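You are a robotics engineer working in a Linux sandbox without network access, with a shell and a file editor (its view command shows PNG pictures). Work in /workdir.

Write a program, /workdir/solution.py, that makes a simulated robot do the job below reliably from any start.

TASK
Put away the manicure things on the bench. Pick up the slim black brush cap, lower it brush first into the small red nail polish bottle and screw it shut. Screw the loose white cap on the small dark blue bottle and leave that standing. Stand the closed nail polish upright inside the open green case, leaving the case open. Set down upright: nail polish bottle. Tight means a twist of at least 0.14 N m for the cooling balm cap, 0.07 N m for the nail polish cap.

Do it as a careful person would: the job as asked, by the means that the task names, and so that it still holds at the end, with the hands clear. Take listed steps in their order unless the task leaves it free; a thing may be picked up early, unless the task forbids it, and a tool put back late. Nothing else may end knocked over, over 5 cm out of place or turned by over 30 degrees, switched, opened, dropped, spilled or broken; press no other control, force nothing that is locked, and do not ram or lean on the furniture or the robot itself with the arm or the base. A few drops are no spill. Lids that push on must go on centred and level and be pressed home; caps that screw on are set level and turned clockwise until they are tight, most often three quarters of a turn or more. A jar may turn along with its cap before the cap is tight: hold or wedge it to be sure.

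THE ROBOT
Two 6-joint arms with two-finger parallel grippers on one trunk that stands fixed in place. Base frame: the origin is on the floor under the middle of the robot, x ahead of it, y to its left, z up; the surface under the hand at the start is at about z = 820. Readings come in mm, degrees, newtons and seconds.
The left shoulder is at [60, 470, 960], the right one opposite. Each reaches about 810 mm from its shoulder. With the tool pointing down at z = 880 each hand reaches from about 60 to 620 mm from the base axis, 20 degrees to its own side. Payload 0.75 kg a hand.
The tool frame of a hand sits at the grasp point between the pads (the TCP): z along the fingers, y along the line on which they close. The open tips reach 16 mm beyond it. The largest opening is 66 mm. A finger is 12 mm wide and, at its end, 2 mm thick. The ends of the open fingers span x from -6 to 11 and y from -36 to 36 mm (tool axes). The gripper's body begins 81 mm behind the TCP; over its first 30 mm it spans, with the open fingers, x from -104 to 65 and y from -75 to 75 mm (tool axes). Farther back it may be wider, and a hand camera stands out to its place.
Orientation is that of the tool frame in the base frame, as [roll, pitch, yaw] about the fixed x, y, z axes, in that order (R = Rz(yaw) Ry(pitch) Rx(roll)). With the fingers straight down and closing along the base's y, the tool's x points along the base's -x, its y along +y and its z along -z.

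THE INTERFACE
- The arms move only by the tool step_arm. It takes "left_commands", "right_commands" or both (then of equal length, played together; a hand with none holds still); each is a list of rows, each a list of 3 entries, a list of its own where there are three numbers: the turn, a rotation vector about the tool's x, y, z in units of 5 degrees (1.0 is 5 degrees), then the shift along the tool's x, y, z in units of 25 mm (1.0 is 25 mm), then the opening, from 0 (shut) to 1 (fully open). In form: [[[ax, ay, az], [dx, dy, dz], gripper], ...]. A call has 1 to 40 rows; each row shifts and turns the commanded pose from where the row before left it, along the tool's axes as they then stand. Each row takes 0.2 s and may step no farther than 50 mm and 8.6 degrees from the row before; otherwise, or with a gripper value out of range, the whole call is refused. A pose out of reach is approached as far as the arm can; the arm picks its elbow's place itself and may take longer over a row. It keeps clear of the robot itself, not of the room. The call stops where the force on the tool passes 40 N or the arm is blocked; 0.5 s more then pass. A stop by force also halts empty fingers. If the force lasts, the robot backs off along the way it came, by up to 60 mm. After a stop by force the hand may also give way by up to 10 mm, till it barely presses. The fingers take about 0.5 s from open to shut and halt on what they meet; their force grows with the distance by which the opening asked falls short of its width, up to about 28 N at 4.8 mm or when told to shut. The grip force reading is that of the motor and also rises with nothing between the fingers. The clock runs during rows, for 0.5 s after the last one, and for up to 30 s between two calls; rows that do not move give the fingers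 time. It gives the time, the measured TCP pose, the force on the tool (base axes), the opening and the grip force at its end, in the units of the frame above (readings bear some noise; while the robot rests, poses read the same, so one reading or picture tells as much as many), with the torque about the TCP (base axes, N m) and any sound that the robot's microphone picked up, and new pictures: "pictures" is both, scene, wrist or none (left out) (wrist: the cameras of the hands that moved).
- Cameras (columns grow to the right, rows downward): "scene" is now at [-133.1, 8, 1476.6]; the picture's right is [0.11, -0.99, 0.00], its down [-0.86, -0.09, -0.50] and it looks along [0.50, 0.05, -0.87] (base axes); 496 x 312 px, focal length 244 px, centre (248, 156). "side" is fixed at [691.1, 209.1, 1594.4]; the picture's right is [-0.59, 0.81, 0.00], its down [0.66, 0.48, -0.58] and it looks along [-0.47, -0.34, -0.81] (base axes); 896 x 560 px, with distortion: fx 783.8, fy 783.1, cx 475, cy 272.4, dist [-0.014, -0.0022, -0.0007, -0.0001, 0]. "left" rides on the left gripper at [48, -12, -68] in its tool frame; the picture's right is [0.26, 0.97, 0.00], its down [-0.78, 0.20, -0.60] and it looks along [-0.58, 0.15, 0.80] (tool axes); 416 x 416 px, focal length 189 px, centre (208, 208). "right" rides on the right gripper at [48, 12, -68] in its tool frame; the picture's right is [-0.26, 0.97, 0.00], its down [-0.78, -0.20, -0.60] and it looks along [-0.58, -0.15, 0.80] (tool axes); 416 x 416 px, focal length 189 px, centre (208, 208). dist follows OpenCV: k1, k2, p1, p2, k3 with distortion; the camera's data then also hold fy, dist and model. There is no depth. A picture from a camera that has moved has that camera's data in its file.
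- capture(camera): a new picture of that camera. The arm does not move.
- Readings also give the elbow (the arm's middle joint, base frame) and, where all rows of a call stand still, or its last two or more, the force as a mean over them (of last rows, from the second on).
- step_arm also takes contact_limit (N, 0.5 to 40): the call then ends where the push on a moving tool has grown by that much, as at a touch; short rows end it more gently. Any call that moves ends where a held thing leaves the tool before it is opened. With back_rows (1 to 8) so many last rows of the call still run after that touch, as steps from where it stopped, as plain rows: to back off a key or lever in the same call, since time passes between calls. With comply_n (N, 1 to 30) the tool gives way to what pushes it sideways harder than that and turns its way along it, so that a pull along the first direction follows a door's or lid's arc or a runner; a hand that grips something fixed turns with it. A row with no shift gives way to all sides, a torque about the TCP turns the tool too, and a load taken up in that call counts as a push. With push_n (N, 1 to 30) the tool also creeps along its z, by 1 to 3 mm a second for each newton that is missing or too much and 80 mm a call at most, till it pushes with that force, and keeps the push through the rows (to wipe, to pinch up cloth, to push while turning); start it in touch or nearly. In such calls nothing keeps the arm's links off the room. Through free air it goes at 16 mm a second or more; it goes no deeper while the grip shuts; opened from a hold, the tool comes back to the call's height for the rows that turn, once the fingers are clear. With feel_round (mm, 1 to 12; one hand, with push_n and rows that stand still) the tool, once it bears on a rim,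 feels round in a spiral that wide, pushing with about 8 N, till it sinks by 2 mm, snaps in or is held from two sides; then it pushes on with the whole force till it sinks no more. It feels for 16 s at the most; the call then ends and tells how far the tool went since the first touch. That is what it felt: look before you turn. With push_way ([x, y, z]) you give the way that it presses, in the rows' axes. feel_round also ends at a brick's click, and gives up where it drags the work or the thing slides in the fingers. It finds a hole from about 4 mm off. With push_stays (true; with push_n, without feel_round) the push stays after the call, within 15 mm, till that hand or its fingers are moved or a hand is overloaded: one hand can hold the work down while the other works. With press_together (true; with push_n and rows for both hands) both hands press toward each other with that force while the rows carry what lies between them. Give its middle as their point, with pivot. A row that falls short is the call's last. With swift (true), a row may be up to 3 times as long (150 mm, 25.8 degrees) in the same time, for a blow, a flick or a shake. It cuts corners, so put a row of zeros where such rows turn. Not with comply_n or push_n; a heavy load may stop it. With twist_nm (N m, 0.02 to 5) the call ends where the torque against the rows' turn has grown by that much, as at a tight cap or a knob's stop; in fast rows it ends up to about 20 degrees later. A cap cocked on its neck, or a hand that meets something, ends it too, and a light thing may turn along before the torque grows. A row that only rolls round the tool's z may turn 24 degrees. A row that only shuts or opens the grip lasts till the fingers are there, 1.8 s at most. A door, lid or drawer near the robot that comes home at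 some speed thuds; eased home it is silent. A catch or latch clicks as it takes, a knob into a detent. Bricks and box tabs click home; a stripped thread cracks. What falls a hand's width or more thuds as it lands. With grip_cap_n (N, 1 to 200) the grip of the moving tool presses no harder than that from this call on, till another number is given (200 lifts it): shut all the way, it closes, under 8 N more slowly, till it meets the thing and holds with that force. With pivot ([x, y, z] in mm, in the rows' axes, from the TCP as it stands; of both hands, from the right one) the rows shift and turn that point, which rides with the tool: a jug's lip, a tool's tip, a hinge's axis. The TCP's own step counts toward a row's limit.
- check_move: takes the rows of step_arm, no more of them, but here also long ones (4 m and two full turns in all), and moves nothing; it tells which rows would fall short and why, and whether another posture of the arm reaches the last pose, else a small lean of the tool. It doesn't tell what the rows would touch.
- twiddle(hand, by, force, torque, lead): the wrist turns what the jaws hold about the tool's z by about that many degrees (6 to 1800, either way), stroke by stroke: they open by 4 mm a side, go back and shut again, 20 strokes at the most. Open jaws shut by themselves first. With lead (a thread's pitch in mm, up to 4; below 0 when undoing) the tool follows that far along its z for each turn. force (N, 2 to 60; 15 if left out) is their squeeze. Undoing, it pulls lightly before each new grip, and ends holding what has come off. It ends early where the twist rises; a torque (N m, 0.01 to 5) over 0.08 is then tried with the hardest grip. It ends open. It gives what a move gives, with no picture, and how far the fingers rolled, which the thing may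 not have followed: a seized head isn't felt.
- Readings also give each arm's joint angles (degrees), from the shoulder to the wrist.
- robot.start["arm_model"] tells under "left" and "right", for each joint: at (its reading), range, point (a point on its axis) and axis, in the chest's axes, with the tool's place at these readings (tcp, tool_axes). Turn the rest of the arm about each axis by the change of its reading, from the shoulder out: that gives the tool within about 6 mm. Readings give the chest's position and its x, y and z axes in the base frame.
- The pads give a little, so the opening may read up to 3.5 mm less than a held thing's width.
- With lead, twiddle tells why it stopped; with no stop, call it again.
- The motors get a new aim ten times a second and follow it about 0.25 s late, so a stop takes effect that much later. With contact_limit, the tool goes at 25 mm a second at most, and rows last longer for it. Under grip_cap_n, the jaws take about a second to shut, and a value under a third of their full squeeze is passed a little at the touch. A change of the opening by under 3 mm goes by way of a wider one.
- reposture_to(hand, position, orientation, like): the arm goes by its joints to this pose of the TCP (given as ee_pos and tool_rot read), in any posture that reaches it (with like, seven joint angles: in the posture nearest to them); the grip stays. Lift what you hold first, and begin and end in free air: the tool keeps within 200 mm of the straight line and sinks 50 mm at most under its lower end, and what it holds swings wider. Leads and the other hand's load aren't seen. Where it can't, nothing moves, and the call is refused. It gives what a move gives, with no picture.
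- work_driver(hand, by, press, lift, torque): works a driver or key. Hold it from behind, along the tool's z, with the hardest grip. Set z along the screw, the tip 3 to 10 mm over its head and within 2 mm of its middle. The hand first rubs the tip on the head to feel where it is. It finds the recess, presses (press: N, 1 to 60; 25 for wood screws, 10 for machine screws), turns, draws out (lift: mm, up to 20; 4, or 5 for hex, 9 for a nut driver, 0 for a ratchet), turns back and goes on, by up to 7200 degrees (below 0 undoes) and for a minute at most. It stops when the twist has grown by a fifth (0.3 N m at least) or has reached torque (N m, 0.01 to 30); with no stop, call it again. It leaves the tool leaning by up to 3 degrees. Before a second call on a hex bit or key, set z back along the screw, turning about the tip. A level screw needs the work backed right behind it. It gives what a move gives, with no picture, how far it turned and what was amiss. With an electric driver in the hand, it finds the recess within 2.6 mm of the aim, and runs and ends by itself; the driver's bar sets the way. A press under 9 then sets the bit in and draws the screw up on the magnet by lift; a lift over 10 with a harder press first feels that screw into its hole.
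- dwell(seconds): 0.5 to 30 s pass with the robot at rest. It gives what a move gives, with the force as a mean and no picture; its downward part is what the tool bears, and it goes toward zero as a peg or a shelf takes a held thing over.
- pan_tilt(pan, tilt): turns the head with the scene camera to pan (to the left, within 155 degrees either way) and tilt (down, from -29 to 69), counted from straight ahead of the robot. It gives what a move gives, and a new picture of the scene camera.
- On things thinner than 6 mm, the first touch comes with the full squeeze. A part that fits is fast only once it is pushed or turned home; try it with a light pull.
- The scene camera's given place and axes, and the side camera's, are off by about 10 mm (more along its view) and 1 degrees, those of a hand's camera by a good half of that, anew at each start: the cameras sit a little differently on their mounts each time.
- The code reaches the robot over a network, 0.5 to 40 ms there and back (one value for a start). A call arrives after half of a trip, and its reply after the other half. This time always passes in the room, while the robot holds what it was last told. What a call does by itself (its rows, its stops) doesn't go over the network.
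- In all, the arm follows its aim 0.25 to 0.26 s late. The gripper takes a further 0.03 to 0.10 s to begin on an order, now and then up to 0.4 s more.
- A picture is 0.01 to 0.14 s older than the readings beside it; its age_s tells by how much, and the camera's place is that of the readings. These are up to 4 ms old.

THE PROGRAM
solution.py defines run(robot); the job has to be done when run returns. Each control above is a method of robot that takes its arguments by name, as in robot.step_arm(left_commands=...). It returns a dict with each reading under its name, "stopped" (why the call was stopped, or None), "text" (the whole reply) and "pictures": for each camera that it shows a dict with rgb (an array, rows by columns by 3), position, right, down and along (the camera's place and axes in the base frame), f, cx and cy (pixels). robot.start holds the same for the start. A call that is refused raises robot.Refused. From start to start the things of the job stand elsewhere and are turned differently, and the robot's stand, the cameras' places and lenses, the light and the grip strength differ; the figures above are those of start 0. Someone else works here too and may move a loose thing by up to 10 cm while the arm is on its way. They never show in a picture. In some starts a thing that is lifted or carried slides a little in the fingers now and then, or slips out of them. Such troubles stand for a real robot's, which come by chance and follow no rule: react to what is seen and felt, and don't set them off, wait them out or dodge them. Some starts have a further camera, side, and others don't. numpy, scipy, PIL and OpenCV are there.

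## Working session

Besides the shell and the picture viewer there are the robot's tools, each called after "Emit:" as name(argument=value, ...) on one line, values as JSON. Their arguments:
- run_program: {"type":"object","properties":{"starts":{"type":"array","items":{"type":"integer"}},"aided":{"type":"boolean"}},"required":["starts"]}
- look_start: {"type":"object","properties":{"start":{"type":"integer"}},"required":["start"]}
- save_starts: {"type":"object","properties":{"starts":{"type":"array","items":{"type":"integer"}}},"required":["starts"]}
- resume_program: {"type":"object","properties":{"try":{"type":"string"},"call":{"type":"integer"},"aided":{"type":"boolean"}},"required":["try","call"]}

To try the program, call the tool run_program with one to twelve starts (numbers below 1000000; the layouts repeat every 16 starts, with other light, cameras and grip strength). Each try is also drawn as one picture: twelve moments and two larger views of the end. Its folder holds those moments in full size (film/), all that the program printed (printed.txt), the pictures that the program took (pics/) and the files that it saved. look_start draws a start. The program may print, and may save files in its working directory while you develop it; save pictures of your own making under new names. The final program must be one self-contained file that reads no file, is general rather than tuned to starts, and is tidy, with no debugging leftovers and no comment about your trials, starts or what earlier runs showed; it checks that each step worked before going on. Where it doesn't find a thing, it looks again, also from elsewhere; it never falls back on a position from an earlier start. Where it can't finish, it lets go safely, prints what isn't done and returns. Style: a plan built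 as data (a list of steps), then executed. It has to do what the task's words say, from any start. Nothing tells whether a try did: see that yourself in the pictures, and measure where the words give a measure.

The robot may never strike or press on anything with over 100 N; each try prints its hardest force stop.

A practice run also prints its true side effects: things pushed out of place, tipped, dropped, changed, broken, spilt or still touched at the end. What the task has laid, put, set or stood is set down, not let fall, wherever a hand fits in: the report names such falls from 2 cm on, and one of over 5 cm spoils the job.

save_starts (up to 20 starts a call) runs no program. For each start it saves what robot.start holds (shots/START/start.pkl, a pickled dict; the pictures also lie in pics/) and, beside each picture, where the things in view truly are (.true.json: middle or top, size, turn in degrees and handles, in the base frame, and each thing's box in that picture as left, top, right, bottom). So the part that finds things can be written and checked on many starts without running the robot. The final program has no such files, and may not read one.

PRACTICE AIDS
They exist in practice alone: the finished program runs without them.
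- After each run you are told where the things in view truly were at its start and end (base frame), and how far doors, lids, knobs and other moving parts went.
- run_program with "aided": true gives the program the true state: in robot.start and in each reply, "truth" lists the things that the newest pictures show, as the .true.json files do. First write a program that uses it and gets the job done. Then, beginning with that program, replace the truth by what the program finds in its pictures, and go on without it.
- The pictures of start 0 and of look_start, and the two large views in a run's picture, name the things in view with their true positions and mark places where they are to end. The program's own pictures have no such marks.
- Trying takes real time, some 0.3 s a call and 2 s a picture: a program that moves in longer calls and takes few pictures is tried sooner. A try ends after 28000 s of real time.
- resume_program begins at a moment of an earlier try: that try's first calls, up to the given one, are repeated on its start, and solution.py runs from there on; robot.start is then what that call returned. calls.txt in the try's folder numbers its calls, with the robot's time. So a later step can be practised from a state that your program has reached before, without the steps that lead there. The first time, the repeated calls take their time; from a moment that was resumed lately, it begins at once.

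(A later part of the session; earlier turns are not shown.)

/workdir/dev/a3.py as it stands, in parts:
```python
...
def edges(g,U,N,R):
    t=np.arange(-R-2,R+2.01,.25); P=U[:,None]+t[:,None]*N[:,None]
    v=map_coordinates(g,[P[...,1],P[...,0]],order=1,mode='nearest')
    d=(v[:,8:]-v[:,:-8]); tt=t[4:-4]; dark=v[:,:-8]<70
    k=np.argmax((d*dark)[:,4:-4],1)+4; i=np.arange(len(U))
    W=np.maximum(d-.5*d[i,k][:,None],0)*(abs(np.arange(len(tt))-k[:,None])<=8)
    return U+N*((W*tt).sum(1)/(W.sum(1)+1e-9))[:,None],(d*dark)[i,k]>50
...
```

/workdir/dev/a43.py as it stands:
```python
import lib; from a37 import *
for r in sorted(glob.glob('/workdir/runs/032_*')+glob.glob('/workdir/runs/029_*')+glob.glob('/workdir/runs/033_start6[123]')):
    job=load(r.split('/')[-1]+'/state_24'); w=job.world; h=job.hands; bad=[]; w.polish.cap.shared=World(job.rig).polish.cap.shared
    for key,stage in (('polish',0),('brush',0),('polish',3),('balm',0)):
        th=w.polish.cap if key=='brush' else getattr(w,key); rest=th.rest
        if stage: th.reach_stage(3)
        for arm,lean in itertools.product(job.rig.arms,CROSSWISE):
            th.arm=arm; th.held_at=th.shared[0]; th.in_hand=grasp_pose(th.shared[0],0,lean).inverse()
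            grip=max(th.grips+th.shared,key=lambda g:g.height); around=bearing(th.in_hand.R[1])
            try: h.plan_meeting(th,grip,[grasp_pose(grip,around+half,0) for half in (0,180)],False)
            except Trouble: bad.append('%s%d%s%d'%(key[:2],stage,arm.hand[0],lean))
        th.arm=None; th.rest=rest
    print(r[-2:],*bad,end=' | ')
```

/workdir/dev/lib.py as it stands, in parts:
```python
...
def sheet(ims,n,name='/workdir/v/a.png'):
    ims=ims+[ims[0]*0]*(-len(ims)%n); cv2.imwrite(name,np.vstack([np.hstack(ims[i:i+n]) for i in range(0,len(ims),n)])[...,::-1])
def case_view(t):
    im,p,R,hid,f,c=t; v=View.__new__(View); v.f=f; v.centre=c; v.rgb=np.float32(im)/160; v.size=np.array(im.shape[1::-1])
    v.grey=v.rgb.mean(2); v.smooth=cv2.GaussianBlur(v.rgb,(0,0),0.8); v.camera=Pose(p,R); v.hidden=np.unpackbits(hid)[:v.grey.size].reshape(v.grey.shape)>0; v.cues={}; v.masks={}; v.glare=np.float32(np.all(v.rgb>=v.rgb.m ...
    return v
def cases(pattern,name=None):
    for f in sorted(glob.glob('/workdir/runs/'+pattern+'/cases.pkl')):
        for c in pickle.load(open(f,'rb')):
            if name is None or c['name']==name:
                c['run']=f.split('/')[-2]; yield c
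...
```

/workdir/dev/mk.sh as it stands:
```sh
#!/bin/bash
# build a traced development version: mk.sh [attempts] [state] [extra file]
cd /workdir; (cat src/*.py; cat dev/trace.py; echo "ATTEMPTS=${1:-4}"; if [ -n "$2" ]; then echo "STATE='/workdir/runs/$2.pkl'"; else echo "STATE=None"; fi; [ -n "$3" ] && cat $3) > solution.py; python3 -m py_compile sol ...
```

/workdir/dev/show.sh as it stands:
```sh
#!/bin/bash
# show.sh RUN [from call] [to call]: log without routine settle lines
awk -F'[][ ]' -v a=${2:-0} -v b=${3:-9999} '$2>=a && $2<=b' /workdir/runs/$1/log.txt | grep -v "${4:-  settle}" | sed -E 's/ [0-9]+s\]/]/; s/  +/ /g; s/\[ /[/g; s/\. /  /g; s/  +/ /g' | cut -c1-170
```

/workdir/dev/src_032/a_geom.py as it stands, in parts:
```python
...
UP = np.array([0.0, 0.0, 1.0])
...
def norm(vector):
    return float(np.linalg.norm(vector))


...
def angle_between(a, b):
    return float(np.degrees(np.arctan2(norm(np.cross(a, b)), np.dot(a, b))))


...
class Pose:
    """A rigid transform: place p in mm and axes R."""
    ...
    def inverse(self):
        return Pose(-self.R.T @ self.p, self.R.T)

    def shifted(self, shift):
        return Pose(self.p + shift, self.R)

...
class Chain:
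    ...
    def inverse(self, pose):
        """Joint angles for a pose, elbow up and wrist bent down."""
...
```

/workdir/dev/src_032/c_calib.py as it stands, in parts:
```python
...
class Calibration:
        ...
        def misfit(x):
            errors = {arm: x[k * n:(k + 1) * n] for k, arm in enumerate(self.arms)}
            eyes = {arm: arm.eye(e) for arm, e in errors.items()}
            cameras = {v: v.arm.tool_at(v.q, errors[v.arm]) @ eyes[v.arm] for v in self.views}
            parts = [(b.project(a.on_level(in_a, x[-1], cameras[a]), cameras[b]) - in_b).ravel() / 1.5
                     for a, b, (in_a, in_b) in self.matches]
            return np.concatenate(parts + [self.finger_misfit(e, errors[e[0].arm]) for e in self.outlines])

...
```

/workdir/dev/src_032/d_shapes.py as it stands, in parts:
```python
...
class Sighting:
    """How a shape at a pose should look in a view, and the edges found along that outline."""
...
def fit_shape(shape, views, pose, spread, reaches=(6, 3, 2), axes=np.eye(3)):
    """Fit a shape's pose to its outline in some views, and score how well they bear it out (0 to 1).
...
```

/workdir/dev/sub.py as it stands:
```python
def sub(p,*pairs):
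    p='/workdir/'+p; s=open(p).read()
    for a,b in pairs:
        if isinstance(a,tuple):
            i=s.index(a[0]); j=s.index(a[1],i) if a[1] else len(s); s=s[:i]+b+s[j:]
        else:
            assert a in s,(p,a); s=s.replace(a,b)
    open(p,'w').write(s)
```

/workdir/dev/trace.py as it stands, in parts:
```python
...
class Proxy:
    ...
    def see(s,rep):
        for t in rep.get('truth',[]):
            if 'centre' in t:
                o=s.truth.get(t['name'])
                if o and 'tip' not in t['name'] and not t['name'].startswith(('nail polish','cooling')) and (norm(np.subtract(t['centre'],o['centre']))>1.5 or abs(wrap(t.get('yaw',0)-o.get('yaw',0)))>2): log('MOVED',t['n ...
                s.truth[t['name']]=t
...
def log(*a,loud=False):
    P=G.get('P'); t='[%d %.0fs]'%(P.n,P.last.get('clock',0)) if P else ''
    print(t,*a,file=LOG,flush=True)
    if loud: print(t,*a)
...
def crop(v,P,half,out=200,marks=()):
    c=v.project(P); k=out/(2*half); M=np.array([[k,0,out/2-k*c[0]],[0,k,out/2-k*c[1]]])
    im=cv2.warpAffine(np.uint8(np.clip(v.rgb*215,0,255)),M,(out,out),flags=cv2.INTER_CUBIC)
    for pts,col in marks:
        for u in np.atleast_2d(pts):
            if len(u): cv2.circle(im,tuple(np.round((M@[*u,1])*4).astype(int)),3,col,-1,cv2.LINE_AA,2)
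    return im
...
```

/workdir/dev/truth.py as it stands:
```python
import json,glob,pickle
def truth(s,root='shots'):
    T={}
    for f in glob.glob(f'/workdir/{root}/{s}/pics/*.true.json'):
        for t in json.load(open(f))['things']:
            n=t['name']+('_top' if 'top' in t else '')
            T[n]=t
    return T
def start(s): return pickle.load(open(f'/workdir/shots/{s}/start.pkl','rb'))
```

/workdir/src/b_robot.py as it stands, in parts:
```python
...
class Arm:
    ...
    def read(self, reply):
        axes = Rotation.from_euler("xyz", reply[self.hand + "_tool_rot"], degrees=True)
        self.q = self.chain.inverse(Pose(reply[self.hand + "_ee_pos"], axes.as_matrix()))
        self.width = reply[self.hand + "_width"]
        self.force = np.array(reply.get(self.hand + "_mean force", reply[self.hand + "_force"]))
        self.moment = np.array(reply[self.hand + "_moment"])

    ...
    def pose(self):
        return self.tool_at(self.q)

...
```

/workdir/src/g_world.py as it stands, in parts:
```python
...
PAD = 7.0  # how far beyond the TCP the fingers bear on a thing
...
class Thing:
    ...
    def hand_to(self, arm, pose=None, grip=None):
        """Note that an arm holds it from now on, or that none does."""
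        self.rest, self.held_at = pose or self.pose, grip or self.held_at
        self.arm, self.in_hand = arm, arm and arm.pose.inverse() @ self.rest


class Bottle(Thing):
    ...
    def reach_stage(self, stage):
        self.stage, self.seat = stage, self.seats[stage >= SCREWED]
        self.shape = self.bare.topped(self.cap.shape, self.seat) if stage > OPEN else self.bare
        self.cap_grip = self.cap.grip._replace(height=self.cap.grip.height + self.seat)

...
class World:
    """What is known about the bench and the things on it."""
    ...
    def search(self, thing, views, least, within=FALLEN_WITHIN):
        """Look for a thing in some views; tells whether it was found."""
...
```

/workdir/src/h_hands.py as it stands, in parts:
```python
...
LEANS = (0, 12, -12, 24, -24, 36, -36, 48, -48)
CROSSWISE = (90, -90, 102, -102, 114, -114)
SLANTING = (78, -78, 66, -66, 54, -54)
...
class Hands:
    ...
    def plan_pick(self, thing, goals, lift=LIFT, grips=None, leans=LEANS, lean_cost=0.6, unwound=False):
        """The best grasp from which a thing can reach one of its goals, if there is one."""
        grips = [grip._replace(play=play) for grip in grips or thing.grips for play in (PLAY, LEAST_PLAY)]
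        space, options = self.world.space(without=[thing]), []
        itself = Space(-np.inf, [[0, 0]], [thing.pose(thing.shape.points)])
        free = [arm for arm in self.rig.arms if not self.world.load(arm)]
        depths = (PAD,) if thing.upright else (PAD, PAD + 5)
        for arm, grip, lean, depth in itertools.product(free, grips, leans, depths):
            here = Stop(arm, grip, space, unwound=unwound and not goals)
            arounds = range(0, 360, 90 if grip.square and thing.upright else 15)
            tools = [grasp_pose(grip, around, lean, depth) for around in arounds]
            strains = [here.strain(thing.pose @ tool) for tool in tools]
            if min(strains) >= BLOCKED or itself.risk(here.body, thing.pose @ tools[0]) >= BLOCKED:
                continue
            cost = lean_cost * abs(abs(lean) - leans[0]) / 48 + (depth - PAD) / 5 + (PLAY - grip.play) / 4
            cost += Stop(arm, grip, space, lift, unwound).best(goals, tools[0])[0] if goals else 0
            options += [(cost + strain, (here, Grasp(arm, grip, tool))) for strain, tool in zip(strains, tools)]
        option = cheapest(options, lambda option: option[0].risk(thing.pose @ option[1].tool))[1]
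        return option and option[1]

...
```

```bash
cd /workdir/dev; python3 - <<'E'
from sub import sub
sub('../src/h_hands.py',('CROSSWISE = (90, -90, 102, -102, 114, -114)','CROSSWISE = (-90, 96, -102, 105, -114, 114)'),('abs(abs(lean) - leans[0])','abs(abs(lean) - abs(leans[0]))'))
E
python3 a43.py; echo; cd ..; dev/sum.sh '033_*'; dev/mk.sh 10 033_start61/state_92
```

```text
42 po0l90 po0r90 ba0l90 ba0r90 | 43 po0l90 po0r90 ba0l90 ba0r90 | 44 po0l90 po0r90 ba0l90 ba0r90 | 45 po0l90 po0r90 ba0l90 ba0r90 | 46 po0l90 po0r90 ba0l90 ba0r90 | 48 po0l90 po0r90 ba0l90 ba0r90 | 49 po0l90 po0r90 ba0l90 ba0r90 | 50 po0l90 po0r90 ba0l90 ba0r90 | 51 po0l90 po0r90 ba0l90 ba0r90 | 52 po0l90 po0r90 ba0l90 ba0r90 | 53 po0l90 po0r90 ba0l90 ba0r90 | 54 po0l90 po0r90 ba0l90 ba0r90 | 55 po0l90 po0r90 ba0l90 ba0r90 | 56 po0l90 po0r90 ba0l90 ba0r90 | 61 po0l90 po0r90 ba0l90 ba0r90 | 62 po0l90 po0r90 ba0l90 ba0r90 | 63 po0l90 po0r90 ba0l90 ba0r90 | 
033_start60 turn 168+11 turn 264+22 | F n26 T14 T n14 T24 T n23 T40 | enter TFN lower TTTTTTT regrip 2 minfit 0.32 [66] test drop of brush cap [110] the force on the tool passed its limit  [110] the force on the tool passed its limit  [315] the blue bottle is not as it was [344] the blue bottle is nowhere to be seen [372] the blue bottle is nowhere to be seen [396] the white cap is not as it was [525] test drop of stow
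033_start61 | | enter T lower T regrip 0 minfit 0.73 [75] test drop of nail polish2 [92] no hand can get at the nail polish [92] no hand can get at the nail polish [109] no hand can get at the nail polish [109] no hand can get at the nail polish [126] no hand can get at the nail polish [126] no hand can get at the nail polish
033_start62 turn 346+15 | T n34 T20 | enter T lower TTTF regrip 1 minfit 0.06 [172] thud [174] test drop of white cap [191] no hand can get at the white cap [208] no hand can get at the white cap [208] no hand can get at the white cap [236] the nail polish is not as it was [263] the nail polish is nowhere to be seen [291] the nail polish is nowhere to be seen [323] no hand can get at the brush cap [323] no hand can get at the brush cap [340] no hand can get at the brush cap [340] no hand can get at the brush cap [357] no hand can get at the brush cap [357] no hand can get at the brush cap
033_start63 turn 170+-14 | T n14 T21 | enter T lower TT regrip 1 minfit 0.47 [36] test drop of brush cap [194] test drop of nail polish3 [228] there is no room for the hands to meet [228] there is no room for the hands to meet [263] there is no room for the hands to meet [263] there is no room for the hands to meet [302] there is no room for the hands to meet [302] there is no room for the hands to meetTraceback (most recent call last):
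  File "<stdin>", line 2, in <module>
  File "/workdir/dev/sub.py", line 2, in sub
    p='/workdir/'+p; s=open(p).read()
                       ~~~~^^^
FileNotFoundError: [Errno 2] No such file or directory: '/workdir/../src/h_hands.py'
```

```bash
cd /workdir/dev; python3 - <<'E'
from sub import sub
sub('src/h_hands.py',('CROSSWISE = (90, -90, 102, -102, 114, -114)','CROSSWISE = (-90, 96, -102, 105, -114, 114)'),('abs(abs(lean) - leans[0])','abs(abs(lean) - abs(leans[0]))'))
E
python3 a43.py; echo; cd ..; dev/mk.sh 10 033_start61/state_92
```

```text
42 | 43 | 44 | 45 | 46 | 48 | 49 | 50 | 51 | 52 | 53 | 54 | 55 | 56 | 61 | 62 | 63 | 
```

Emit:
resume_program(try="033_start61", call=92, aided=true)

```text
start 61: the program ran to its end; ended at 517 s after 294 calls; force stops 0; side effects: none; picture: runs/036_start61/film.png
truly, at the start (base frame, mm): nail polish bottle middle [401.0, -118.0, 837.0], turned -95.0 degrees; cooling balm bottle middle [453.0, -19.0, 854.0], turned 23.0 degrees; travel soap case top [462.0, 285.0, 823.0], turned -84.0 degrees; nail polish cap middle [400.0, -200.0, 850.0], turned -90.0 degrees; cooling balm cap middle [340.0, 0.0, 829.0], turned -90.0 degrees; lipstick cap middle [540.0, -270.0, 871.0], turned -90.0 degrees; makeup sponge middle [555.0, -200.0, 834.0]; hand soap pump middle [554.0, 250.0, 975.0], slid to -0.0 (shut 0.0, open 12.0); lipstick middle [540.0, -270.0, 853.0], turned -90.0 degrees; wax pot middle [590.0, -72.0, 864.0], turned -110.0 degrees; travel soap case lid middle [514.0, 290.0, 887.0], turned to 120.0 degrees (shut 0.0, open 140.0); travel soap case middle [462.0, 285.0, 838.0], turned -84.0 degrees; hand soap bottle middle [565.0, 250.0, 886.0], turned -90.0 degrees; mouthwash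 cap middle [555.0, 370.0, 982.0], turned -90.0 degrees; face cream lid middle [680.0, -220.0, 866.0], turned -90.0 degrees; face cream jar middle [680.0, -220.0, 844.0], turned -90.0 degrees
truly, at the end (base frame, mm): nail polish bottle middle [452.0, 283.0, 841.0], turned -102.0 degrees; cooling balm bottle middle [453.0, -18.0, 854.0], turned 143.0 degrees; travel soap case top [450.0, 286.0, 823.0], turned -85.0 degrees; nail polish cap middle [452.0, 283.0, 862.0], turned -113.0 degrees; travel soap case middle [450.0, 286.0, 838.0], turned -85.0 degrees; travel soap case lid middle [503.0, 291.0, 886.0], turned to 123.2 degrees (shut 0.0, open 140.0); mouthwash cap middle [555.0, 370.0, 982.0], turned -90.0 degrees; hand soap pump middle [554.0, 250.0, 975.0], slid to -0.0 (shut 0.0, open 12.0); mouthwash bottle middle [555.0, 370.0, 904.0], turned -90.0 degrees; towel tongs middle [522.0, -455.0, 828.0], turned -90.0 degrees; lipstick cap middle [540.0, -270.0, 871.0], turned -90.0 degrees; hand soap bottle middle [565.0, 250.0, 886.0], turned -90.0 degrees; lipstick middle [540.0, -270.0, 853.0], turned -90.0 degrees; sprung arm of the tongs middle [549.0, -470.0, 828.0], turned to 12.0 degrees (shut 0.0, open 12.0); toothbrush middle [525.0, 534.0, 827.0], turned -86.0 degrees; toothbrush key middle [653.0, 350.0, 920.0], slid to -0.0 (shut 0.0, open 3.0)
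truly, parts that move: hand soap pump slides from 0 (shut) to 12 (open) mm: -0 at the start, -0 to -0 on the way, -0 at the end; travel soap case lid turns from 0 (shut) to 140 (open) degrees: 120 at the start, 120 to 123.2 on the way, 123.2 at the end; sprung arm of the tongs turns from 0 (shut) to 12 (open) degrees: 12 at the start, 12 to 12 on the way, 12 at the end; toothbrush key slides from 0 (shut) to 3 (open) mm: -0 at the start, -0 to -0 on the way, -0 at the end; wax warmer dial turns from 0 (shut) to 180 (open) degrees: 0 at the start, 0 to 0 on the way, 0 at the end; middle bench drawer slides from 0 (shut) to 400 (open) mm: 0 at the start, 0 to 0 on the way, 0 at the end; right bench drawer slides from 0 (shut) to 400 (open) mm: 0 at the start, 0 to 0 on the way, 0 at the end
Could not right what has fallen: no hand can get at the nail polish.
The job is done.
```

```bash
cd /workdir; dev/show.sh 036_start61 0 175 "  settle\|  grip" | cut -c1-150; grep -c . runs/036_start61/log.txt; grep MOVED runs/036_start61/log.txt
```

```text
[92] plan nail polish None None 0.6s
[92] TROUBLE right what has fallen : no hand can get at the nail polish
[92] plan nail polish left lean96 q6 -65 h53 18.0 1.0s
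[93] travel r [291.1 -380 201.1] q6 -1 F[10 5 3.] w0.3 off [1.1 0 1.1] 0.0s
[94] travel l [370.5 15.3 68.3] q6 -66 F[18 -31 1.] w32.8 off [-0.2 0.8 -11.4] 0.1s
[95] search False 1 nail polish [345.9 -23.3 13.1] tilt90.0 | err[1.6 -0.1 0.1] tilt92 yaw147.0
[95] fit 0.61 nail polish [345.9 -23.3 13.1] tilt90.0 | err[1.6 -0.1 0.1] tilt92 yaw147.0 
[107] travel l [306.7 94.4 58.6] q6 -7 F[3 -5 6.] w14.1 off [-0.5 -2.8 10.5] 0.1s
[110] aside nail polish True
[110] == (from 92) free up what no hand could get at rel 0 116
[110] plan nail polish left lean96 q6 -6 h12 18.0 0.1s
[111] travel l [328.3 50.5 87.8] q6 -6 F[-11 19 -3.] w43.8 off [0.9 -0.5 7.3] 0.0s
[112] search False 1 nail polish [328.7 44.9 14 ] tilt90.9 | err[-0.8 1 0.7] tilt92 yaw-154.0
[112] fit 0.69 nail polish [328.7 44.9 14 ] tilt90.9 | err[-0.8 1 0.7] tilt92 yaw-154.0 
[120] meeting [359.7 84.8 872.3] 0.1s
[121] travel l [359 83.7 56.6] q6 76 F[13 -11 -7.] w26.2 off [-0.7 -1.1 3.5] 0.1s
[122] travel r [361.4 -2 116.6] q6 5 F[3 2 6.] w33.0 off [1.4 -0.1 -5.8] 0.0s
[124] fit 0.59 nail polish [359.1 89.1 46.2] tilt50.0 inhand[-0.4 -0 -2.1] a95.8 w26.2 | err[-0.3 -0.8 1.6] tilt51 yaw-63.0 
[131] travel l [288.7 381.1 203.4] q6 2 F[12 -6 4.] w43.7 off [-1.3 1.1 3.4] 0.1s
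[132] travel r [395.1 -110.6 90.1] q6 3 F[3 3 4.] w14.2 off [-0.4 -0.1 -0.1] 0.1s
[133] fit 0.90 nail polish [394.1 -110.2 27.8] tilt0.5 inhand[0.8 0.8 2.2] a0.3 w14.2 | err[1.7 0.5 -0.4] tilt1 yaw-29.0 
[139] lower True foot -0.7 r [397.4 -110 61.5] q6 2 F[8 7 16.] w14.1
[142] fit 0.90 nail polish [397.1 -110.3 0 ] tilt0.0 | err[2.6 0.4 0.8] tilt0 yaw-29.0 
[142] == (from 110) right what has fallen rel 0 116
[142] plan nail polish right lean0 q6 -167 h53 18.0 0.0s
[143] travel r [398 -110.5 121.7] q6 -167 F[-2 -1 -7.] w32.8 off [0.9 -0.1 1.7] 0.1s
[144] fit 0.90 nail polish [395.9 -110.7 0 ] tilt0.0 | err[1.4 0 0.8] tilt0 yaw-29.0 
[153] meeting [360.4 -81.2 925 ] 0.0s
[154] travel r [360.1 -81.5 108.1] q6 -152 F[13 11 -4.] w13.9 off [-0.3 -0.3 2.3] 0.0s
[155] travel l [363.9 -2.8 129.5] q6 111 F[4 -2 3.] w43.7 off [4.3 0.4 4 ] 0.1s
[157] fit 0.85 nail polish [360.7 -38 67.5] tilt45.7 inhand[-0.1 -0 -0.2] a0.2 w13.9 | err[1.2 0 0.9] tilt45 yaw-91.0 
247
[353 472s] MOVED toothbrush key [653.0, 350.0, 920.0] [653.0, 285.0, 920.0]
[353 472s] MOVED toothbrush key [653.0, 285.0, 920.0] [653.0, 350.0, 920.0]
[353 472s] MOVED electric toothbrush [670.0, 285.0, 941.0] [670.0, 350.0, 941.0]
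[354 478s] MOVED toothbrush key [653.0, 350.0, 920.0] [653.0, 285.0, 920.0]
[354 478s] MOVED toothbrush key [653.0, 285.0, 920.0] [653.0, 350.0, 920.0]
[354 478s] MOVED electric toothbrush [670.0, 350.0, 941.0] [670.0, 285.0, 941.0]
[354 478s] MOVED electric toothbrush [670.0, 285.0, 941.0] [670.0, 350.0, 941.0]
[355 478s] MOVED toothbrush key [653.0, 350.0, 920.0] [653.0, 285.0, 920.0]
[355 478s] MOVED toothbrush key [653.0, 285.0, 920.0] [653.0, 350.0, 920.0]
[355 478s] MOVED electric toothbrush [670.0, 350.0, 941.0] [670.0, 285.0, 941.0]
[355 478s] MOVED electric toothbrush [670.0, 285.0, 941.0] [670.0, 350.0, 941.0]
[356 480s] MOVED toothbrush key [653.0, 350.0, 920.0] [653.0, 285.0, 920.0]
[356 480s] MOVED toothbrush key [653.0, 285.0, 920.0] [653.0, 350.0, 920.0]
[356 480s] MOVED electric toothbrush [670.0, 350.0, 941.0] [670.0, 285.0, 941.0]
[356 480s] MOVED electric toothbrush [670.0, 285.0, 941.0] [670.0, 350.0, 941.0]
[357 481s] MOVED toothbrush key [653.0, 350.0, 920.0] [653.0, 285.0, 920.0]
[357 481s] MOVED toothbrush key [653.0, 285.0, 920.0] [653.0, 350.0, 920.0]
[357 481s] MOVED electric toothbrush [670.0, 350.0, 941.0] [670.0, 285.0, 941.0]
[357 481s] MOVED electric toothbrush [670.0, 285.0, 941.0] [670.0, 350.0, 941.0]
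[358 482s] MOVED toothbrush key [653.0, 350.0, 920.0] [653.0, 285.0, 920.0]
[358 482s] MOVED toothbrush key [653.0, 285.0, 920.0] [653.0, 350.0, 920.0]
[358 482s] MOVED electric toothbrush [670.0, 350.0, 941.0] [670.0, 285.0, 941.0]
[358 482s] MOVED electric toothbrush [670.0, 285.0, 941.0] [670.0, 350.0, 941.0]
[359 483s] MOVED toothbrush key [653.0, 350.0, 920.0] [653.0, 285.0, 920.0]
[359 483s] MOVED toothbrush key [653.0, 285.0, 920.0] [653.0, 350.0, 920.0]
[359 483s] MOVED electric toothbrush [670.0, 350.0, 941.0] [670.0, 285.0, 941.0]
[359 483s] MOVED electric toothbrush [670.0, 285.0, 941.0] [670.0, 350.0, 941.0]
[360 484s] MOVED toothbrush key [653.0, 350.0, 920.0] [653.0, 285.0, 920.0]
[360 484s] MOVED toothbrush key [653.0, 285.0, 920.0] [653.0, 350.0, 920.0]
[360 484s] MOVED electric toothbrush [670.0, 350.0, 941.0] [670.0, 285.0, 941.0]
[360 484s] MOVED electric toothbrush [670.0, 285.0, 941.0] [670.0, 350.0, 941.0]
[361 484s] MOVED toothbrush key [653.0, 350.0, 920.0] [653.0, 285.0, 920.0]
[361 484s] MOVED toothbrush key [653.0, 285.0, 920.0] [653.0, 350.0, 920.0]
[361 484s] MOVED electric toothbrush [670.0, 350.0, 941.0] [670.0, 285.0, 941.0]
[361 484s] MOVED electric toothbrush [670.0, 285.0, 941.0] [670.0, 350.0, 941.0]
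[362 485s] MOVED toothbrush key [653.0, 350.0, 920.0] [653.0, 285.0, 920.0]
[362 485s] MOVED toothbrush key [653.0, 285.0, 920.0] [653.0, 350.0, 920.0]
[362 485s] MOVED electric toothbrush [670.0, 350.0, 941.0] [670.0, 285.0, 941.0]
[362 485s] MOVED electric toothbrush [670.0, 285.0, 941.0] [670.0, 350.0, 941.0]
[363 486s] MOVED toothbrush key [653.0, 350.0, 920.0] [653.0, 285.0, 920.0]
[363 486s] MOVED toothbrush key [653.0, 285.0, 920.0] [653.0, 350.0, 920.0]
[363 486s] MOVED electric toothbrush [670.0, 350.0, 941.0] [670.0, 285.0, 941.0]
[363 486s] MOVED electric toothbrush [670.0, 285.0, 941.0] [670.0, 350.0, 941.0]
[364 487s] MOVED toothbrush key [653.0, 350.0, 920.0] [653.0, 285.0, 920.0]
[364 487s] MOVED toothbrush key [653.0, 285.0, 920.0] [653.0, 350.0, 920.0]
[364 487s] MOVED electric toothbrush [670.0, 350.0, 941.0] [670.0, 285.0, 941.0]
[364 487s] MOVED electric toothbrush [670.0, 285.0, 941.0] [670.0, 350.0, 941.0]
[365 488s] MOVED toothbrush key [653.0, 350.0, 920.0] [653.0, 285.0, 920.0]
[365 488s] MOVED toothbrush key [653.0, 285.0, 920.0] [653.0, 350.0, 920.0]
[365 488s] MOVED electric toothbrush [670.0, 350.0, 941.0] [670.0, 285.0, 941.0]
[365 488s] MOVED electric toothbrush [670.0, 285.0, 941.0] [670.0, 350.0, 941.0]
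[366 489s] MOVED toothbrush key [653.0, 350.0, 920.0] [653.0, 285.0, 920.0]
[366 489s] MOVED toothbrush key [653.0, 285.0, 920.0] [653.0, 350.0, 920.0]
[366 489s] MOVED electric toothbrush [670.0, 350.0, 941.0] [670.0, 285.0, 941.0]
[366 489s] MOVED electric toothbrush [670.0, 285.0, 941.0] [670.0, 350.0, 941.0]
[367 490s] MOVED travel soap case [460.0, 284.0, 838.0] [450.0, 286.0, 838.0]
[367 490s] MOVED travel soap case lid [512.0, 290.0, 887.0] [503.0, 291.0, 886.0]
[367 490s] MOVED toothbrush key [653.0, 350.0, 920.0] [653.0, 285.0, 920.0]
[367 490s] MOVED toothbrush key [653.0, 285.0, 920.0] [653.0, 350.0, 920.0]
[367 490s] MOVED electric toothbrush [670.0, 350.0, 941.0] [670.0, 285.0, 941.0]
[367 490s] MOVED electric toothbrush [670.0, 285.0, 941.0] [670.0, 350.0, 941.0]
[368 492s] MOVED toothbrush key [653.0, 350.0, 920.0] [653.0, 285.0, 920.0]
[368 492s] MOVED toothbrush key [653.0, 285.0, 920.0] [653.0, 350.0, 920.0]
[368 492s] MOVED electric toothbrush [670.0, 350.0, 941.0] [670.0, 285.0, 941.0]
[368 492s] MOVED electric toothbrush [670.0, 285.0, 941.0] [670.0, 350.0, 941.0]
[376 505s] MOVED toothbrush key [653.0, 350.0, 920.0] [653.0, 285.0, 920.0]
[379 506s] MOVED toothbrush key [653.0, 285.0, 920.0] [653.0, 350.0, 920.0]
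[380 508s] MOVED toothbrush key [653.0, 350.0, 920.0] [653.0, 285.0, 920.0]
[380 508s] MOVED toothbrush key [653.0, 285.0, 920.0] [653.0, 350.0, 920.0]
[381 508s] MOVED toothbrush key [653.0, 350.0, 920.0] [653.0, 285.0, 920.0]
[381 508s] MOVED toothbrush key [653.0, 285.0, 920.0] [653.0, 350.0, 920.0]
```

```bash
cd /workdir; python3 - <<'E'
s=open('dev/trace.py').read()
s=s.replace("if o and 'tip' not in t['name']","if o and 'tooth' not in t['name'] and sum(u['name']==t['name'] for u in rep['truth'])==1 and 'tip' not in t['name']")
open('dev/trace.py','w').write(s)
E
dev/show.sh 036_start61 338 385 "tooth" | cut -c1-150
```

```text
[338] lower True foot -0.1 r [449.3 -10.4 28.2] q6 6 F[9 10 12.] w30.6
[339] grip r [449.2 -10.3 28.5] q6 6 F[-3 -4 -1.] w48.9
[341] fit 0.84 blue bottle [450.1 -9.3 0 ] tilt0.0 | err[1.6 1.4 -0.1] tilt0 yaw143.0 
[341] == (from 310) leave the blue bottle standing in its place rel 12 121
[341] plan nail polish left lean12 q6 -155 h53 18.0 1.9s
[342] travel r [289.9 -381.1 203.7] q6 -2 F[10 5 4.] w48.9 off [-0.1 -1.1 3.7] 0.0s
[343] travel l [310 -57.5 108 ] q6 -155 F[8 -20 5.] w32.3 off [3.6 0.5 -10.5] 0.1s
[344] fit 0.90 nail polish [315.7 -69 0 ] tilt0.0 | err[0.2 -2.2 0.8] tilt0 yaw-136.0 
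[346] settle l [306.6 -57.3 116.6] q6 -160 F[-3 4 -9.] w32.3 off [0.1 1.2 -2 ]
[348] settle l [313.3 -65.6 67.7] q6 -159 F[3 -8 6.] w32.3 off [-0.2 0.9 -0.9]
[350] settle l [314.9 -67.5 58.8] q6 -159 F[-13 28 -3.] w32.3 off [0.1 0.3 -1 ]
[351] grip l [315.3 -67.6 58.8] q6 -159 F[-12 25 -0.] w14.1
[352] settle l [316.1 -67.5 91 ] q6 -159 F[-12 27 -6.] w14.2 off [0.8 0.1 4.2]
[353] travel l [448.4 292.2 115.3] q6 -166 F[5 -2 5.] w14.0 off [-1.3 -2.1 -4.5] 0.1s
[354] fit 0.88 nail polish [446.9 290.1 52.7] tilt8.1 inhand[1.3 -2.7 3.7] a18.1 w14.0 | err[-4.3 1.5 10.3] tilt2 yaw-102.0 
[354] fit 0.73 green case [454.3 292.4 0 ] tilt0.0 | err[-3.2 0.2 0 ] tilt0 yaw-84.0 
[359] settle l [445.1 290.1 75.9] q6 -157 F[-11 7 21.] w13.8 off [-0 -0.4 4.3]
[365] lower True foot -0.4 l [443.4 290.6 64.9] q6 -156 F[4 -2 34.] w14.0
[366] grip l [432.3 295.8 40 ] q6 -155 F[2 -1 16.] w32.6
[367] MOVED travel soap case [460.0, 284.0, 838.0] [450.0, 286.0, 838.0]
[367] MOVED travel soap case lid [512.0, 290.0, 887.0] [503.0, 291.0, 886.0]
[368] search False 1 nail polish [445.2 290.6 3 ] tilt0.0 | err[-2.3 0.4 -0.2] tilt0 yaw-102.0
[368] fit 0.64 nail polish [445.2 290.6 3 ] tilt0.0 | err[-2.3 0.4 -0.2] tilt0 yaw-102.0 
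[368] == (from 341) stand the nail polish in the case rel 11 121
[369] travel l [289.3 379.8 204.3] q6 1 F[12 -6 4.] w32.9 off [-0.7 -0.2 4.3] 0.0s
[384] fit 0.95 blue bottle [448.7 -9.8 0 ] tilt0.0 | err[0.1 1 -0.1] tilt0 yaw143.0 
[384] == (from 368) see that the blue bottle still stands rel 11 121
[385] travel l [291.6 378.6 202.3] q6 1 F[12 -6 4.] w32.9 off [1.6 -1.4 2.3] 0.0s
```

```bash
cd /workdir/dev; cat lib.py | head -50; cat a32.py | head -30
```

```text
import glob,pickle,sys,time,json
sys.path.insert(0,'/workdir/dev')
for _f in sorted(glob.glob('/workdir/src/*.py')): exec(compile(open(_f).read(),_f,'exec'))
np.set_printoptions(precision=2,suppress=True,linewidth=170)
def load003(s):
    L=pickle.load(open(f'/workdir/runs/003_start{s}/log.pkl','rb')); arms={h:Arm(h,L[0]['r']) for h in HANDS}; Vs=[]
    for l in L[1:]:
        for h in HANDS:
            if h in l['r']['pictures']:
                arms[h].read(l['r']); v=View(arms[h],l['r']['pictures'][h]); v.tag=l['tag']; Vs.append(v)
    return arms,Vs
from truth import truth
def calibrated(s):
    arms,Vs=load003(s); E,z=pickle.load(open(f'/workdir/dev/cal{s}.pkl','rb'))
    for h in HANDS: arms[h].errors=E[h]
    for v in Vs: v.update()
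    return arms,Vs,z
def crop(v,P,half=24,out=240,marks=()):
    c=v.project(P); k=out/(2*half); M=np.array([[k,0,out/2-k*c[0]],[0,k,out/2-k*c[1]]])
    im=cv2.warpAffine(np.uint8(np.clip(v.rgb*215,0,255)),M,(out,out),flags=cv2.INTER_CUBIC)
    for pts,col in marks:
        for u in np.atleast_2d(pts): cv2.circle(im,tuple(np.round((M@[*u,1])*4).astype(int)),4,col,-1,cv2.LINE_AA,2)
    return im
def sheet(ims,n,name='/workdir/v/a.png'):
    ims=ims+[ims[0]*0]*(-len(ims)%n); cv2.imwrite(name,np.vstack([np.hstack(ims[i:i+n]) for i in range(0,len(ims),n)])[...,::-1])
def case_view(t):
    im,p,R,hid,f,c=t; v=View.__new__(View); v.f=f; v.centre=c; v.rgb=np.float32(im)/160; v.size=np.array(im.shape[1::-1])
    v.grey=v.rgb.mean(2); v.smooth=cv2.GaussianBlur(v.rgb,(0,0),0.8); v.camera=Pose(p,R); v.hidden=np.unpackbits(hid)[:v.grey.size].reshape(v.grey.shape)>0; v.cues={}; v.masks={}; v.glare=np.float32(np.all(v.rgb>=v.rgb.max((0,1))-0.025,-1))
    return v
def cases(pattern,name=None):
    for f in sorted(glob.glob('/workdir/runs/'+pattern+'/cases.pkl')):
        for c in pickle.load(open(f,'rb')):
            if name is None or c['name']==name:
                c['run']=f.split('/')[-2]; yield c
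def load_run(run,n=16):
    """arms and first n views of a run, from its pics"""
    d='/workdir/runs/'+run+'/pics/'; st=pickle.load(open('/workdir/shots/0/start.pkl','rb'))
    def pic(f):
        j=json.load(open(f[:-4]+'.json')); j['rgb']=cv2.imread(f)[...,::-1]; return j
    arms={h:Arm(h,st) for h in HANDS}; V=[]
    for k,f in enumerate([f for f in sorted(glob.glob(d+'*.png')) if f.split('/')[-1][:3]!='000' and '.' not in f.split('/')[-1][:-4]][:n]):
        j=pic(f); a=arms[f.split('_')[-1][:-4]]
        cam=Pose(j['position'],Rotation.from_matrix(np.c_[j['right'],j['down'],j['along']]).as_matrix())
        a.q=a.chain.inverse(cam@a.mount.inverse()); a.width=45 if k in(12,13) else 66; V.append(View(a,j))
    return list(arms.values()),V
def calib(arms,V):
    C=Calibration(arms)
    for a in arms: C.find_mount(a,[v for v in V[10:16] if v.arm is a])
    C.add(V,(28,4)); return C
def scatter(x,y,c=None,title='',size=330):
from lib import *
# in-hand error (tool x,y) relative to the bottle's, for several fit variants
SH={'white cap':(BALM_CAP,BALM,'blue bottle'),'brush cap':(BRUSH,POLISH,'nail polish')}
for name in SH:
  sh,bs,bn=SH[name]; rows=[]
  for f in sorted(glob.glob('/workdir/runs/02[2-9]*/cases.pkl')):
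    C=pickle.load(open(f,'rb')); seen=0; last=None
    for c,b in zip(C,C[1:]):
        if c['name']==name and c['tool'] and b['name']==bn and b['n']==c['n'] and c['truth'] and b['truth'] and not b['tool']:
            key=tuple(np.round(Pose(*c['tool']).inverse()(c['p']),1))
            if key==last and seen>=2: continue
            seen=seen+1 if key==last else 1; last=key
            V=[case_view(t) for t in c['views']]; T=Pose(*c['tool']); P=Pose(c['p'],c['R'])
            B=fit_shape(bs,[case_view(t) for t in b['views']],Pose(b['p'],b['R']),ON_BENCH)[0]
            eb=B(bs.middle)-b['truth']['centre']
            def err(Q): return ((Q(sh.middle)-c['truth']['centre']-eb*[1,1,0]-[0,0,c['z']-820])@T.R)
            out=[err(P)]
            if abs(out[0][2])>2.5: continue
            for vs,sp in ((V[:1],[3,.5,0,0,0,0]),(V,[3,.5,0,0,0,0]),(V,[3,.5,2,0,0,0]),(V,[3,.7,0,1,5,3]),(V,[2,.5,1,.5,1,0])):
                out.append(err(fit_shape(sh,vs,P,sp,(7,4,2),T.R)[0]))
            rows.append(np.array(out)[:,:2]); 
            if name=='white cap': print(f.split('/')[-2],c['n'],len(V),rows[-1][:,0].round(1),rows[-1][:,1].round(1))
  r=np.array(rows); print(name,len(r)); print('mean x',r[...,0].mean(0),'sd',r[...,0].std(0),'max',abs(r[...,0]).max(0)); print('mean y',r[...,1].mean(0),'sd',r[...,1].std(0))
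```

```bash
cd /workdir/dev; cat > a45.py <<'E'
from lib import *
import types, multiprocessing as mp
W0=World(None); W0.views_of=lambda th,v:v
def mk(c):
    w=World(None); th={'nail polish':w.polish,'blue bottle':w.balm,'brush cap':w.polish.cap,'white cap':w.balm.cap}[c['name']]
    if c['stage']: th.reach_stage(c['stage'])
    arm=types.SimpleNamespace(pose=Pose(*c['tool']),holds=lambda g:True); th.hand_to(arm,Pose(c['p'],c['R']),th.grip); return th
def held(c): return c['tool'] and c['truth']
def err(th,c):
    h=getattr(th,'bare',th.shape).height/2; e=th.pose(UP*h)-c['truth']['centre']-c['off']
    return e, angle_between(th.pose.R[:,2],UP)-c['truth']['tilt']
def one(a):
    c,fn,fake=a; V=[case_view(t) for t in c['views']]; th=mk(c)
    if fake:
        if th.held_crosswise: return None
        e,_=err(th,c)
        if abs(e[2])>3: return None
        if th.shape.height-th.in_hand.inverse()(UP*PAD)[2]+fake>th.shape.height-8: return None
        th.hand_to(th.arm,th.pose.shifted(th.pose.R[:,2]*fake))
    e0=err(th,c)[0]
    try: globals()[fn](W0,th,V)
    except Trouble: return (c['run'],c['n'],c['name'],c['stage'],len(V),e0[2],np.nan,np.nan,np.nan)
    e,t=err(th,c); return (c['run'],c['n'],c['name'],c['stage'],len(V),e0[2],e[2],norm(e[:2]),t)
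cur=World.confirm_held
def test(fn,pats=('02[3-9]*','03*'),fakes=(0,),show=12):
    for fake in fakes:
        R=[]
        for pat in pats:
          for f in sorted(glob.glob('/workdir/runs/'+pat)):
            C=[c for c in cases(f.split('/')[-1]) if held(c)]
            if fake: C=[c for c in C if len(c['views'])==1 or c['n']%3==0]
            with mp.Pool(2) as p: R+=[r for r in p.map(one,[(c,fn,fake) for c in C]) if r]
        A=np.array([r[5:] for r in R]); bad=[r for r in R if not(abs(r[6])<3.5 and abs(r[8])<4)]
        print(fn,'fake',fake,'n',len(R),'fail',np.isnan(A[:,1]).sum(),'bad',len(bad),'rms z %.2f xy %.2f tilt %.2f'%tuple(np.sqrt(np.nanmean(A[:,1:]**2,0))))
        for r in bad[:show]: print('  ',r[0][:3]+r[0][9:],r[1],r[2][:5],r[3],'v',r[4],'e0 %.1f z %.1f xy %.1f t %.1f'%r[5:])
if __name__=='__main__': test('cur',fakes=(0,12))
E
time python3 a45.py
```

```text
cur fake 0 n 481 fail 1 bad 32 rms z 1.63 xy 1.48 tilt 1.66
   02317 53 brush 0 v 2 e0 -0.4 z -0.3 xy 2.7 t 5.1
   02317 60 brush 0 v 1 e0 -0.8 z -0.5 xy 1.8 t -9.7
   02318 51 brush 0 v 2 e0 -1.3 z -1.3 xy 4.6 t 7.2
   02318 58 brush 0 v 1 e0 -1.5 z -5.6 xy 2.0 t -4.4
   02323 81 brush 0 v 2 e0 -0.7 z -0.5 xy 3.2 t 6.4
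   02323 211 blue  3 v 1 e0 1.7 z 4.9 xy 1.6 t -1.9
   02433 75 nail  2 v 2 e0 -0.6 z -0.4 xy 1.4 t 4.2
   02434 72 nail  2 v 2 e0 -0.2 z -0.2 xy 1.4 t 5.4
   02447 127 nail  3 v 1 e0 0.2 z 3.1 xy 2.2 t -4.6
   02535 128 nail  3 v 1 e0 -0.9 z 9.3 xy 2.3 t 9.2
   02537 105 nail  3 v 1 e0 -0.7 z 3.8 xy 2.4 t -0.0
   02942 360 nail  3 v 1 e0 -0.4 z 3.9 xy 1.4 t 2.0
cur fake 12 n 165 fail 0 bad 24 rms z 2.79 xy 1.75 tilt 1.93
   02317 60 brush 0 v 1 e0 11.2 z 0.0 xy 4.1 t -7.6
   02318 51 brush 0 v 2 e0 10.6 z -2.4 xy 4.0 t 7.8
   02318 58 brush 0 v 1 e0 10.5 z -1.9 xy 2.0 t -5.3
   02323 75 brush 0 v 2 e0 11.4 z 3.6 xy 0.8 t 0.0
   02323 81 brush 0 v 2 e0 11.3 z 6.3 xy 6.7 t 3.0
   02433 75 nail  2 v 2 e0 6.9 z -1.1 xy 0.7 t 4.2
   02434 72 nail  2 v 2 e0 6.9 z -0.3 xy 1.3 t 5.4
   02434 269 blue  3 v 1 e0 11.1 z 10.7 xy 1.8 t -0.1
   02447 127 nail  3 v 1 e0 12.2 z 3.2 xy 2.2 t -4.6
   02535 128 nail  3 v 1 e0 11.1 z 11.5 xy 1.7 t 9.7
   02537 105 nail  3 v 1 e0 11.3 z 3.7 xy 2.4 t -0.0
   02942 360 nail  3 v 1 e0 11.6 z 4.2 xy 1.4 t 2.2
real	0m20.298s
user	0m31.882s
sys	0m3.402s
```

```bash
cd /workdir/dev; cat > a46.py <<'E'
from a45 import *
ims=[]
for run,n in (('025_start35',128),('024_start47',127),('025_start37',105),('029_start42',360),('036_start61',354),('023_start23',211),('024_start34',269)):
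    c=[c for c in cases(run) if c['n']==n and c['tool']][0]; V=[case_view(t) for t in c['views']]; th=mk(c); e0=err(th,c)[0]
    true=th.pose.shifted(-UP*e0[2]); cur(W0,th,V); v=V[0]; row=[]
    for P in (true,th.pose):
        S=Sighting(th.shape,P,v,2); m=abs(S.misfit(P))<1; outl=np.vstack([h[1] for h in S.hulls])
        row.append(crop(v,true(th.shape.middle),70,220,[(outl,(0,0,255)),(S.edges[m],(0,255,0)),(S.edges[~m],(255,255,0))]))
    ims.append(np.vstack(row))
    print(run,n,'e0 %.1f'%e0[2],[ '%.2f'%fit_shape(th.shape,V,true.shifted(UP*d),[1,.5,1,0,0,0],(4,2),th.arm.pose.R)[1] for d in (-8,-4,0,4,8,12)])
sheet(ims,7)
E
python3 a46.py
```

```text
025_start35 128 e0 -0.9 ['0.52', '0.60', '0.63', '0.64', '0.17', '0.27']
024_start47 127 e0 0.2 ['0.58', '0.58', '0.58', '0.61', '0.62', '0.53']
025_start37 105 e0 -0.7 ['0.32', '0.49', '0.59', '0.61', '0.52', '0.21']
029_start42 360 e0 -0.4 ['0.25', '0.44', '0.52', '0.41', '0.48', '0.46']
036_start61 354 e0 14.4 ['0.44', '0.60', '0.79', '0.77', '0.75', '0.35']
023_start23 211 e0 1.7 ['0.30', '0.25', '0.56', '0.53', '0.24', '0.19']
024_start34 269 e0 -0.9 ['0.15', '0.27', '0.62', '0.59', '0.51', '0.29']
```

View /workdir/v/a.png

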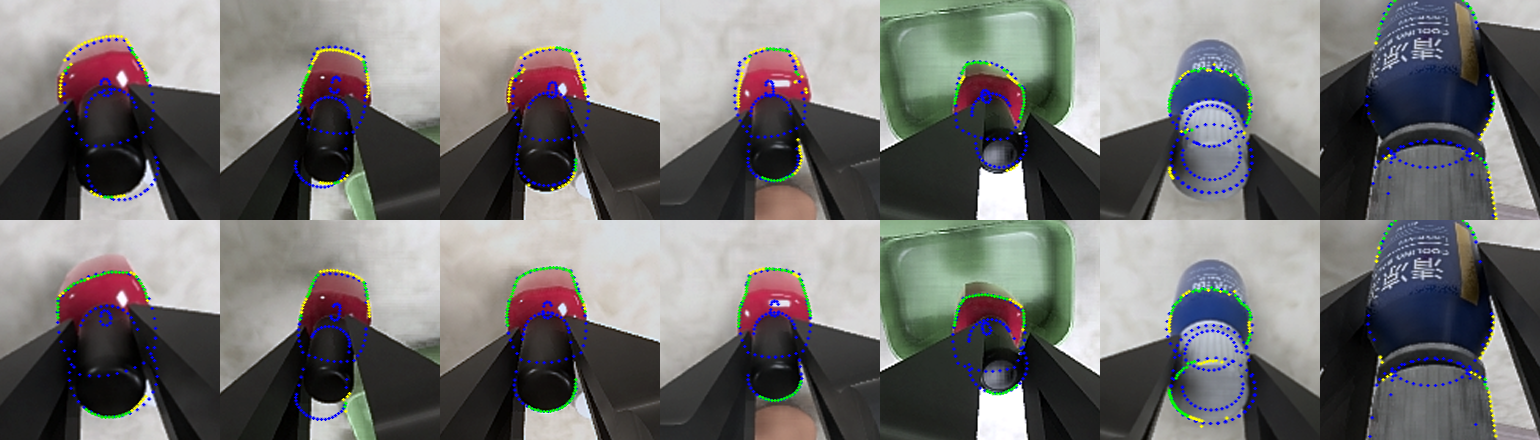

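```bash
cd /workdir/dev; cat > a47.py <<'E'
import glob,re,numpy as np
np.set_printoptions(precision=1,suppress=True,linewidth=170)
num=lambda s:np.array(list(map(float,s.split())))
free=[];low=[];drop=[]
for f in sorted(glob.glob('/workdir/runs/02[4-9]*/log.txt')+glob.glob('/workdir/runs/03*/log.txt')):
    L=[l for l in open(f) if 'MOVED' not in l]
    for a,b in zip(L,L[1:]):
        m=re.search(r'  (settle|travel) \w \[(.*?)\].*F\[(.*?)\]',a)
        if m: free.append(num(m[3])[2])
        m=re.search(r'lower (\w+) foot (\S+) \w \[(.*?)\].*F\[(.*?)\]',a)
        if m:
            n=re.search(r'grip \w \[(.*?)\]',b)
            low.append((float(m[2]),num(m[4])[2],n is not None))
            if n:
                d=num(n[1])-num(m[3]); drop.append(d)
                if np.linalg.norm(d)>4: print(f.split('/')[-2],a.split()[0],m[2],num(m[4]),d)
q=[0,5,25,50,75,95,99,100]; low=np.array(low)
print('free',np.percentile(free,q)); 
for k in (0,1): print('lower',k,(low[:,2]==k).sum(),'F',np.percentile(low[low[:,2]==k,1],q),'foot',np.percentile(low[low[:,2]==k,0],q))
print('drop',np.percentile(np.linalg.norm(drop,axis=1),q))
E
python3 a47.py
```

```text
024_start33 [404 -0.3 [ 15. -14.  12.] [-1.6 -0.7 -4.3]
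024_start33 [451 0.5 [ 7. -9. 17.] [-2.2  2.4 -5.5]
024_start34 [130 1.2 [ 8. 18. 15.] [-0.4 -0.6 -4. ]
024_start34 [157 -0.5 [12. 11. 13.] [-2.1 -0.4 -4.4]
024_start34 [275 -0.7 [-8. -8.  8.] [-1.3 -1.1 -8.7]
024_start34 [301 1.5 [13. -8. 14.] [-3.   1.8 -4.3]
024_start47 [133 3.6 [ 4.  8. 14.] [ -1.6  -3.9 -10.2]
024_start47 [239 1.3 [-1.  1. 12.] [ 1.3 -0.6 -4.2]
025_start35 [136 8.1 [ 8. 12. 28.] [ -3.3  -4.5 -21. ]
025_start35 [239 2.5 [ 6. -3. 23.] [ -5.4   3.5 -11.8]
025_start36 [43 0.2 [-2. -2. 11.] [-0.2 -0.2 -5.7]
025_start36 [127 1.1 [ 7. 14. 15.] [ 0.1 -0.1 -4.2]
025_start36 [220 -0.5 [10. 12. 15.] [-1.3 -1.8 -4.6]
025_start36 [247 0.8 [ 7. -5. 24.] [ -3.5   3.  -10.9]
025_start37 [110 2.9 [ 2.  4. 20.] [ -1.   -1.8 -11.4]
025_start37 [133 -0.1 [ 8.  9. 12.] [-1.4 -1.4 -3.9]
025_start37 [219 1.9 [10. 13. 15.] [-0.3 -1.  -4.2]
025_start38 [124 1.2 [-4.  3. 10.] [-0.4 -0.3 -5.4]
025_start38 [301 -0.1 [ 1.  1. 12.] [-1.4 -0.1 -3.9]
025_start40 [48 -0.0 [ 4.  3. 20.] [-0.8 -1.2 -6.8]
025_start40 [339 -0.7 [-1. -2. 11.] [-1.2 -1.  -6.3]
025_start41 [205 1.4 [ 14. -12.  16.] [ 0.   1.1 -4.2]
029_start42 [195 -0.2 [  9. -10.  13.] [-0.8  1.1 -5.2]
029_start42 [365 3.8 [ 9.  7. 19.] [ -3.6  -2.8 -11.5]
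029_start43 [334 2.4 [ 7. -7. 20.] [ -2.7   2.9 -11.1]
029_start45 [270 7.1 [11. -4. 23.] [ -8.4   2.  -15.6]
029_start46 [107 0.8 [ 6. 10. 15.] [-0.1 -1.7 -3.7]
029_start46 [204 0.6 [11. -7. 16.] [-1.4  0.9 -4.8]
029_start48 [259 -1.0 [-5. 19.  7.] [-0.4  0.  -4. ]
029_start48 [363 3.2 [ 5. -7. 17.] [-2.2  3.7 -7.5]
031_start42 [393 6.0 [10. 14. 21.] [-2.1 -1.9 -9.7]
032_start49 [214 2.6 [ 14. -12.  15.] [-1.2  0.2 -4.5]
032_start49 [292 1.8 [10. 10. 17.] [-0.6 -0.4 -5.9]
032_start49 [317 0.7 [ 11. -13.   9.] [-1.4  2.4 -2.9]
032_start49 [342 4.5 [ 9. -6. 20.] [-4.   1.3 -8.7]
032_start50 [161 -0.6 [ 9.  9. 16.] [-2.5 -2.4 -8.6]
032_start50 [249 -1.7 [15. 17. 15.] [-0.8 -1.8 -3.8]
032_start50 [300 2.3 [13. -9. 18.] [-2.7  2.1 -8.8]
032_start51 [138 0.9 [ 6.  9. 19.] [-2.1 -3.1 -9.9]
032_start51 [217 -0.7 [11. 19. 14.] [-0.2 -3.3 -3.6]
032_start51 [240 2.0 [ 9. -8. 18.] [-4.9  4.4 -9.4]
032_start52 [238 3.6 [ 7. -5. 25.] [ -4.    2.8 -11.2]
032_start53 [107 -0.2 [ 6.  7. 16.] [-1.1 -0.2 -4.8]
032_start53 [210 1.8 [10. 11. 17.] [-1.4 -1.  -8.2]
032_start54 [114 1.0 [ 10. -11.  17.] [-2.4 -0.5 -7.8]
032_start54 [228 -0.3 [12. -8. 11.] [-0.5  1.4 -4. ]
032_start54 [252 1.8 [ 1. -2. 21.] [-3.9  2.4 -9.2]
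032_start55 [257 1.7 [ 9. -5. 23.] [ -4.4   2.8 -10.4]
032_start56 [109 0.3 [ 6.  8. 16.] [-1.5 -1.4 -4.6]
032_start56 [209 1.0 [ 4.  0. 14.] [-3.7  0.5 -4.6]
033_start62 [159 0.8 [ 8. -8. 15.] [-2.   2.1 -4.8]
033_start62 [304 5.9 [13. 10. 35.] [-5.6  3.2 -2.5]
035_start50 [40 0.7 [ 9. 18. 15.] [-1.5 -2.4 -6.4]
036_start61 [365 -0.4 [ 4. -2. 34.] [-11.1   5.2 -24.9]
free [-11.  -8.  -2.   3.   5.   6.   7.  21.]
lower 0 53 F [ 1.   4.8 10.  13.  15.  19.4 22.  23. ] foot [-4.5 -1.2 -0.4  0.1  0.7  2.3  3.1  3.7]
lower 1 128 F [ 1.   5.4 11.  14.  16.2 23.  32.4 35. ] foot [-1.9 -1.  -0.2  0.6  1.8  4.1  6.8  8.1]
drop [ 0.   0.2  0.5  3.1  5.5 11.8 20.7 27.8]
```

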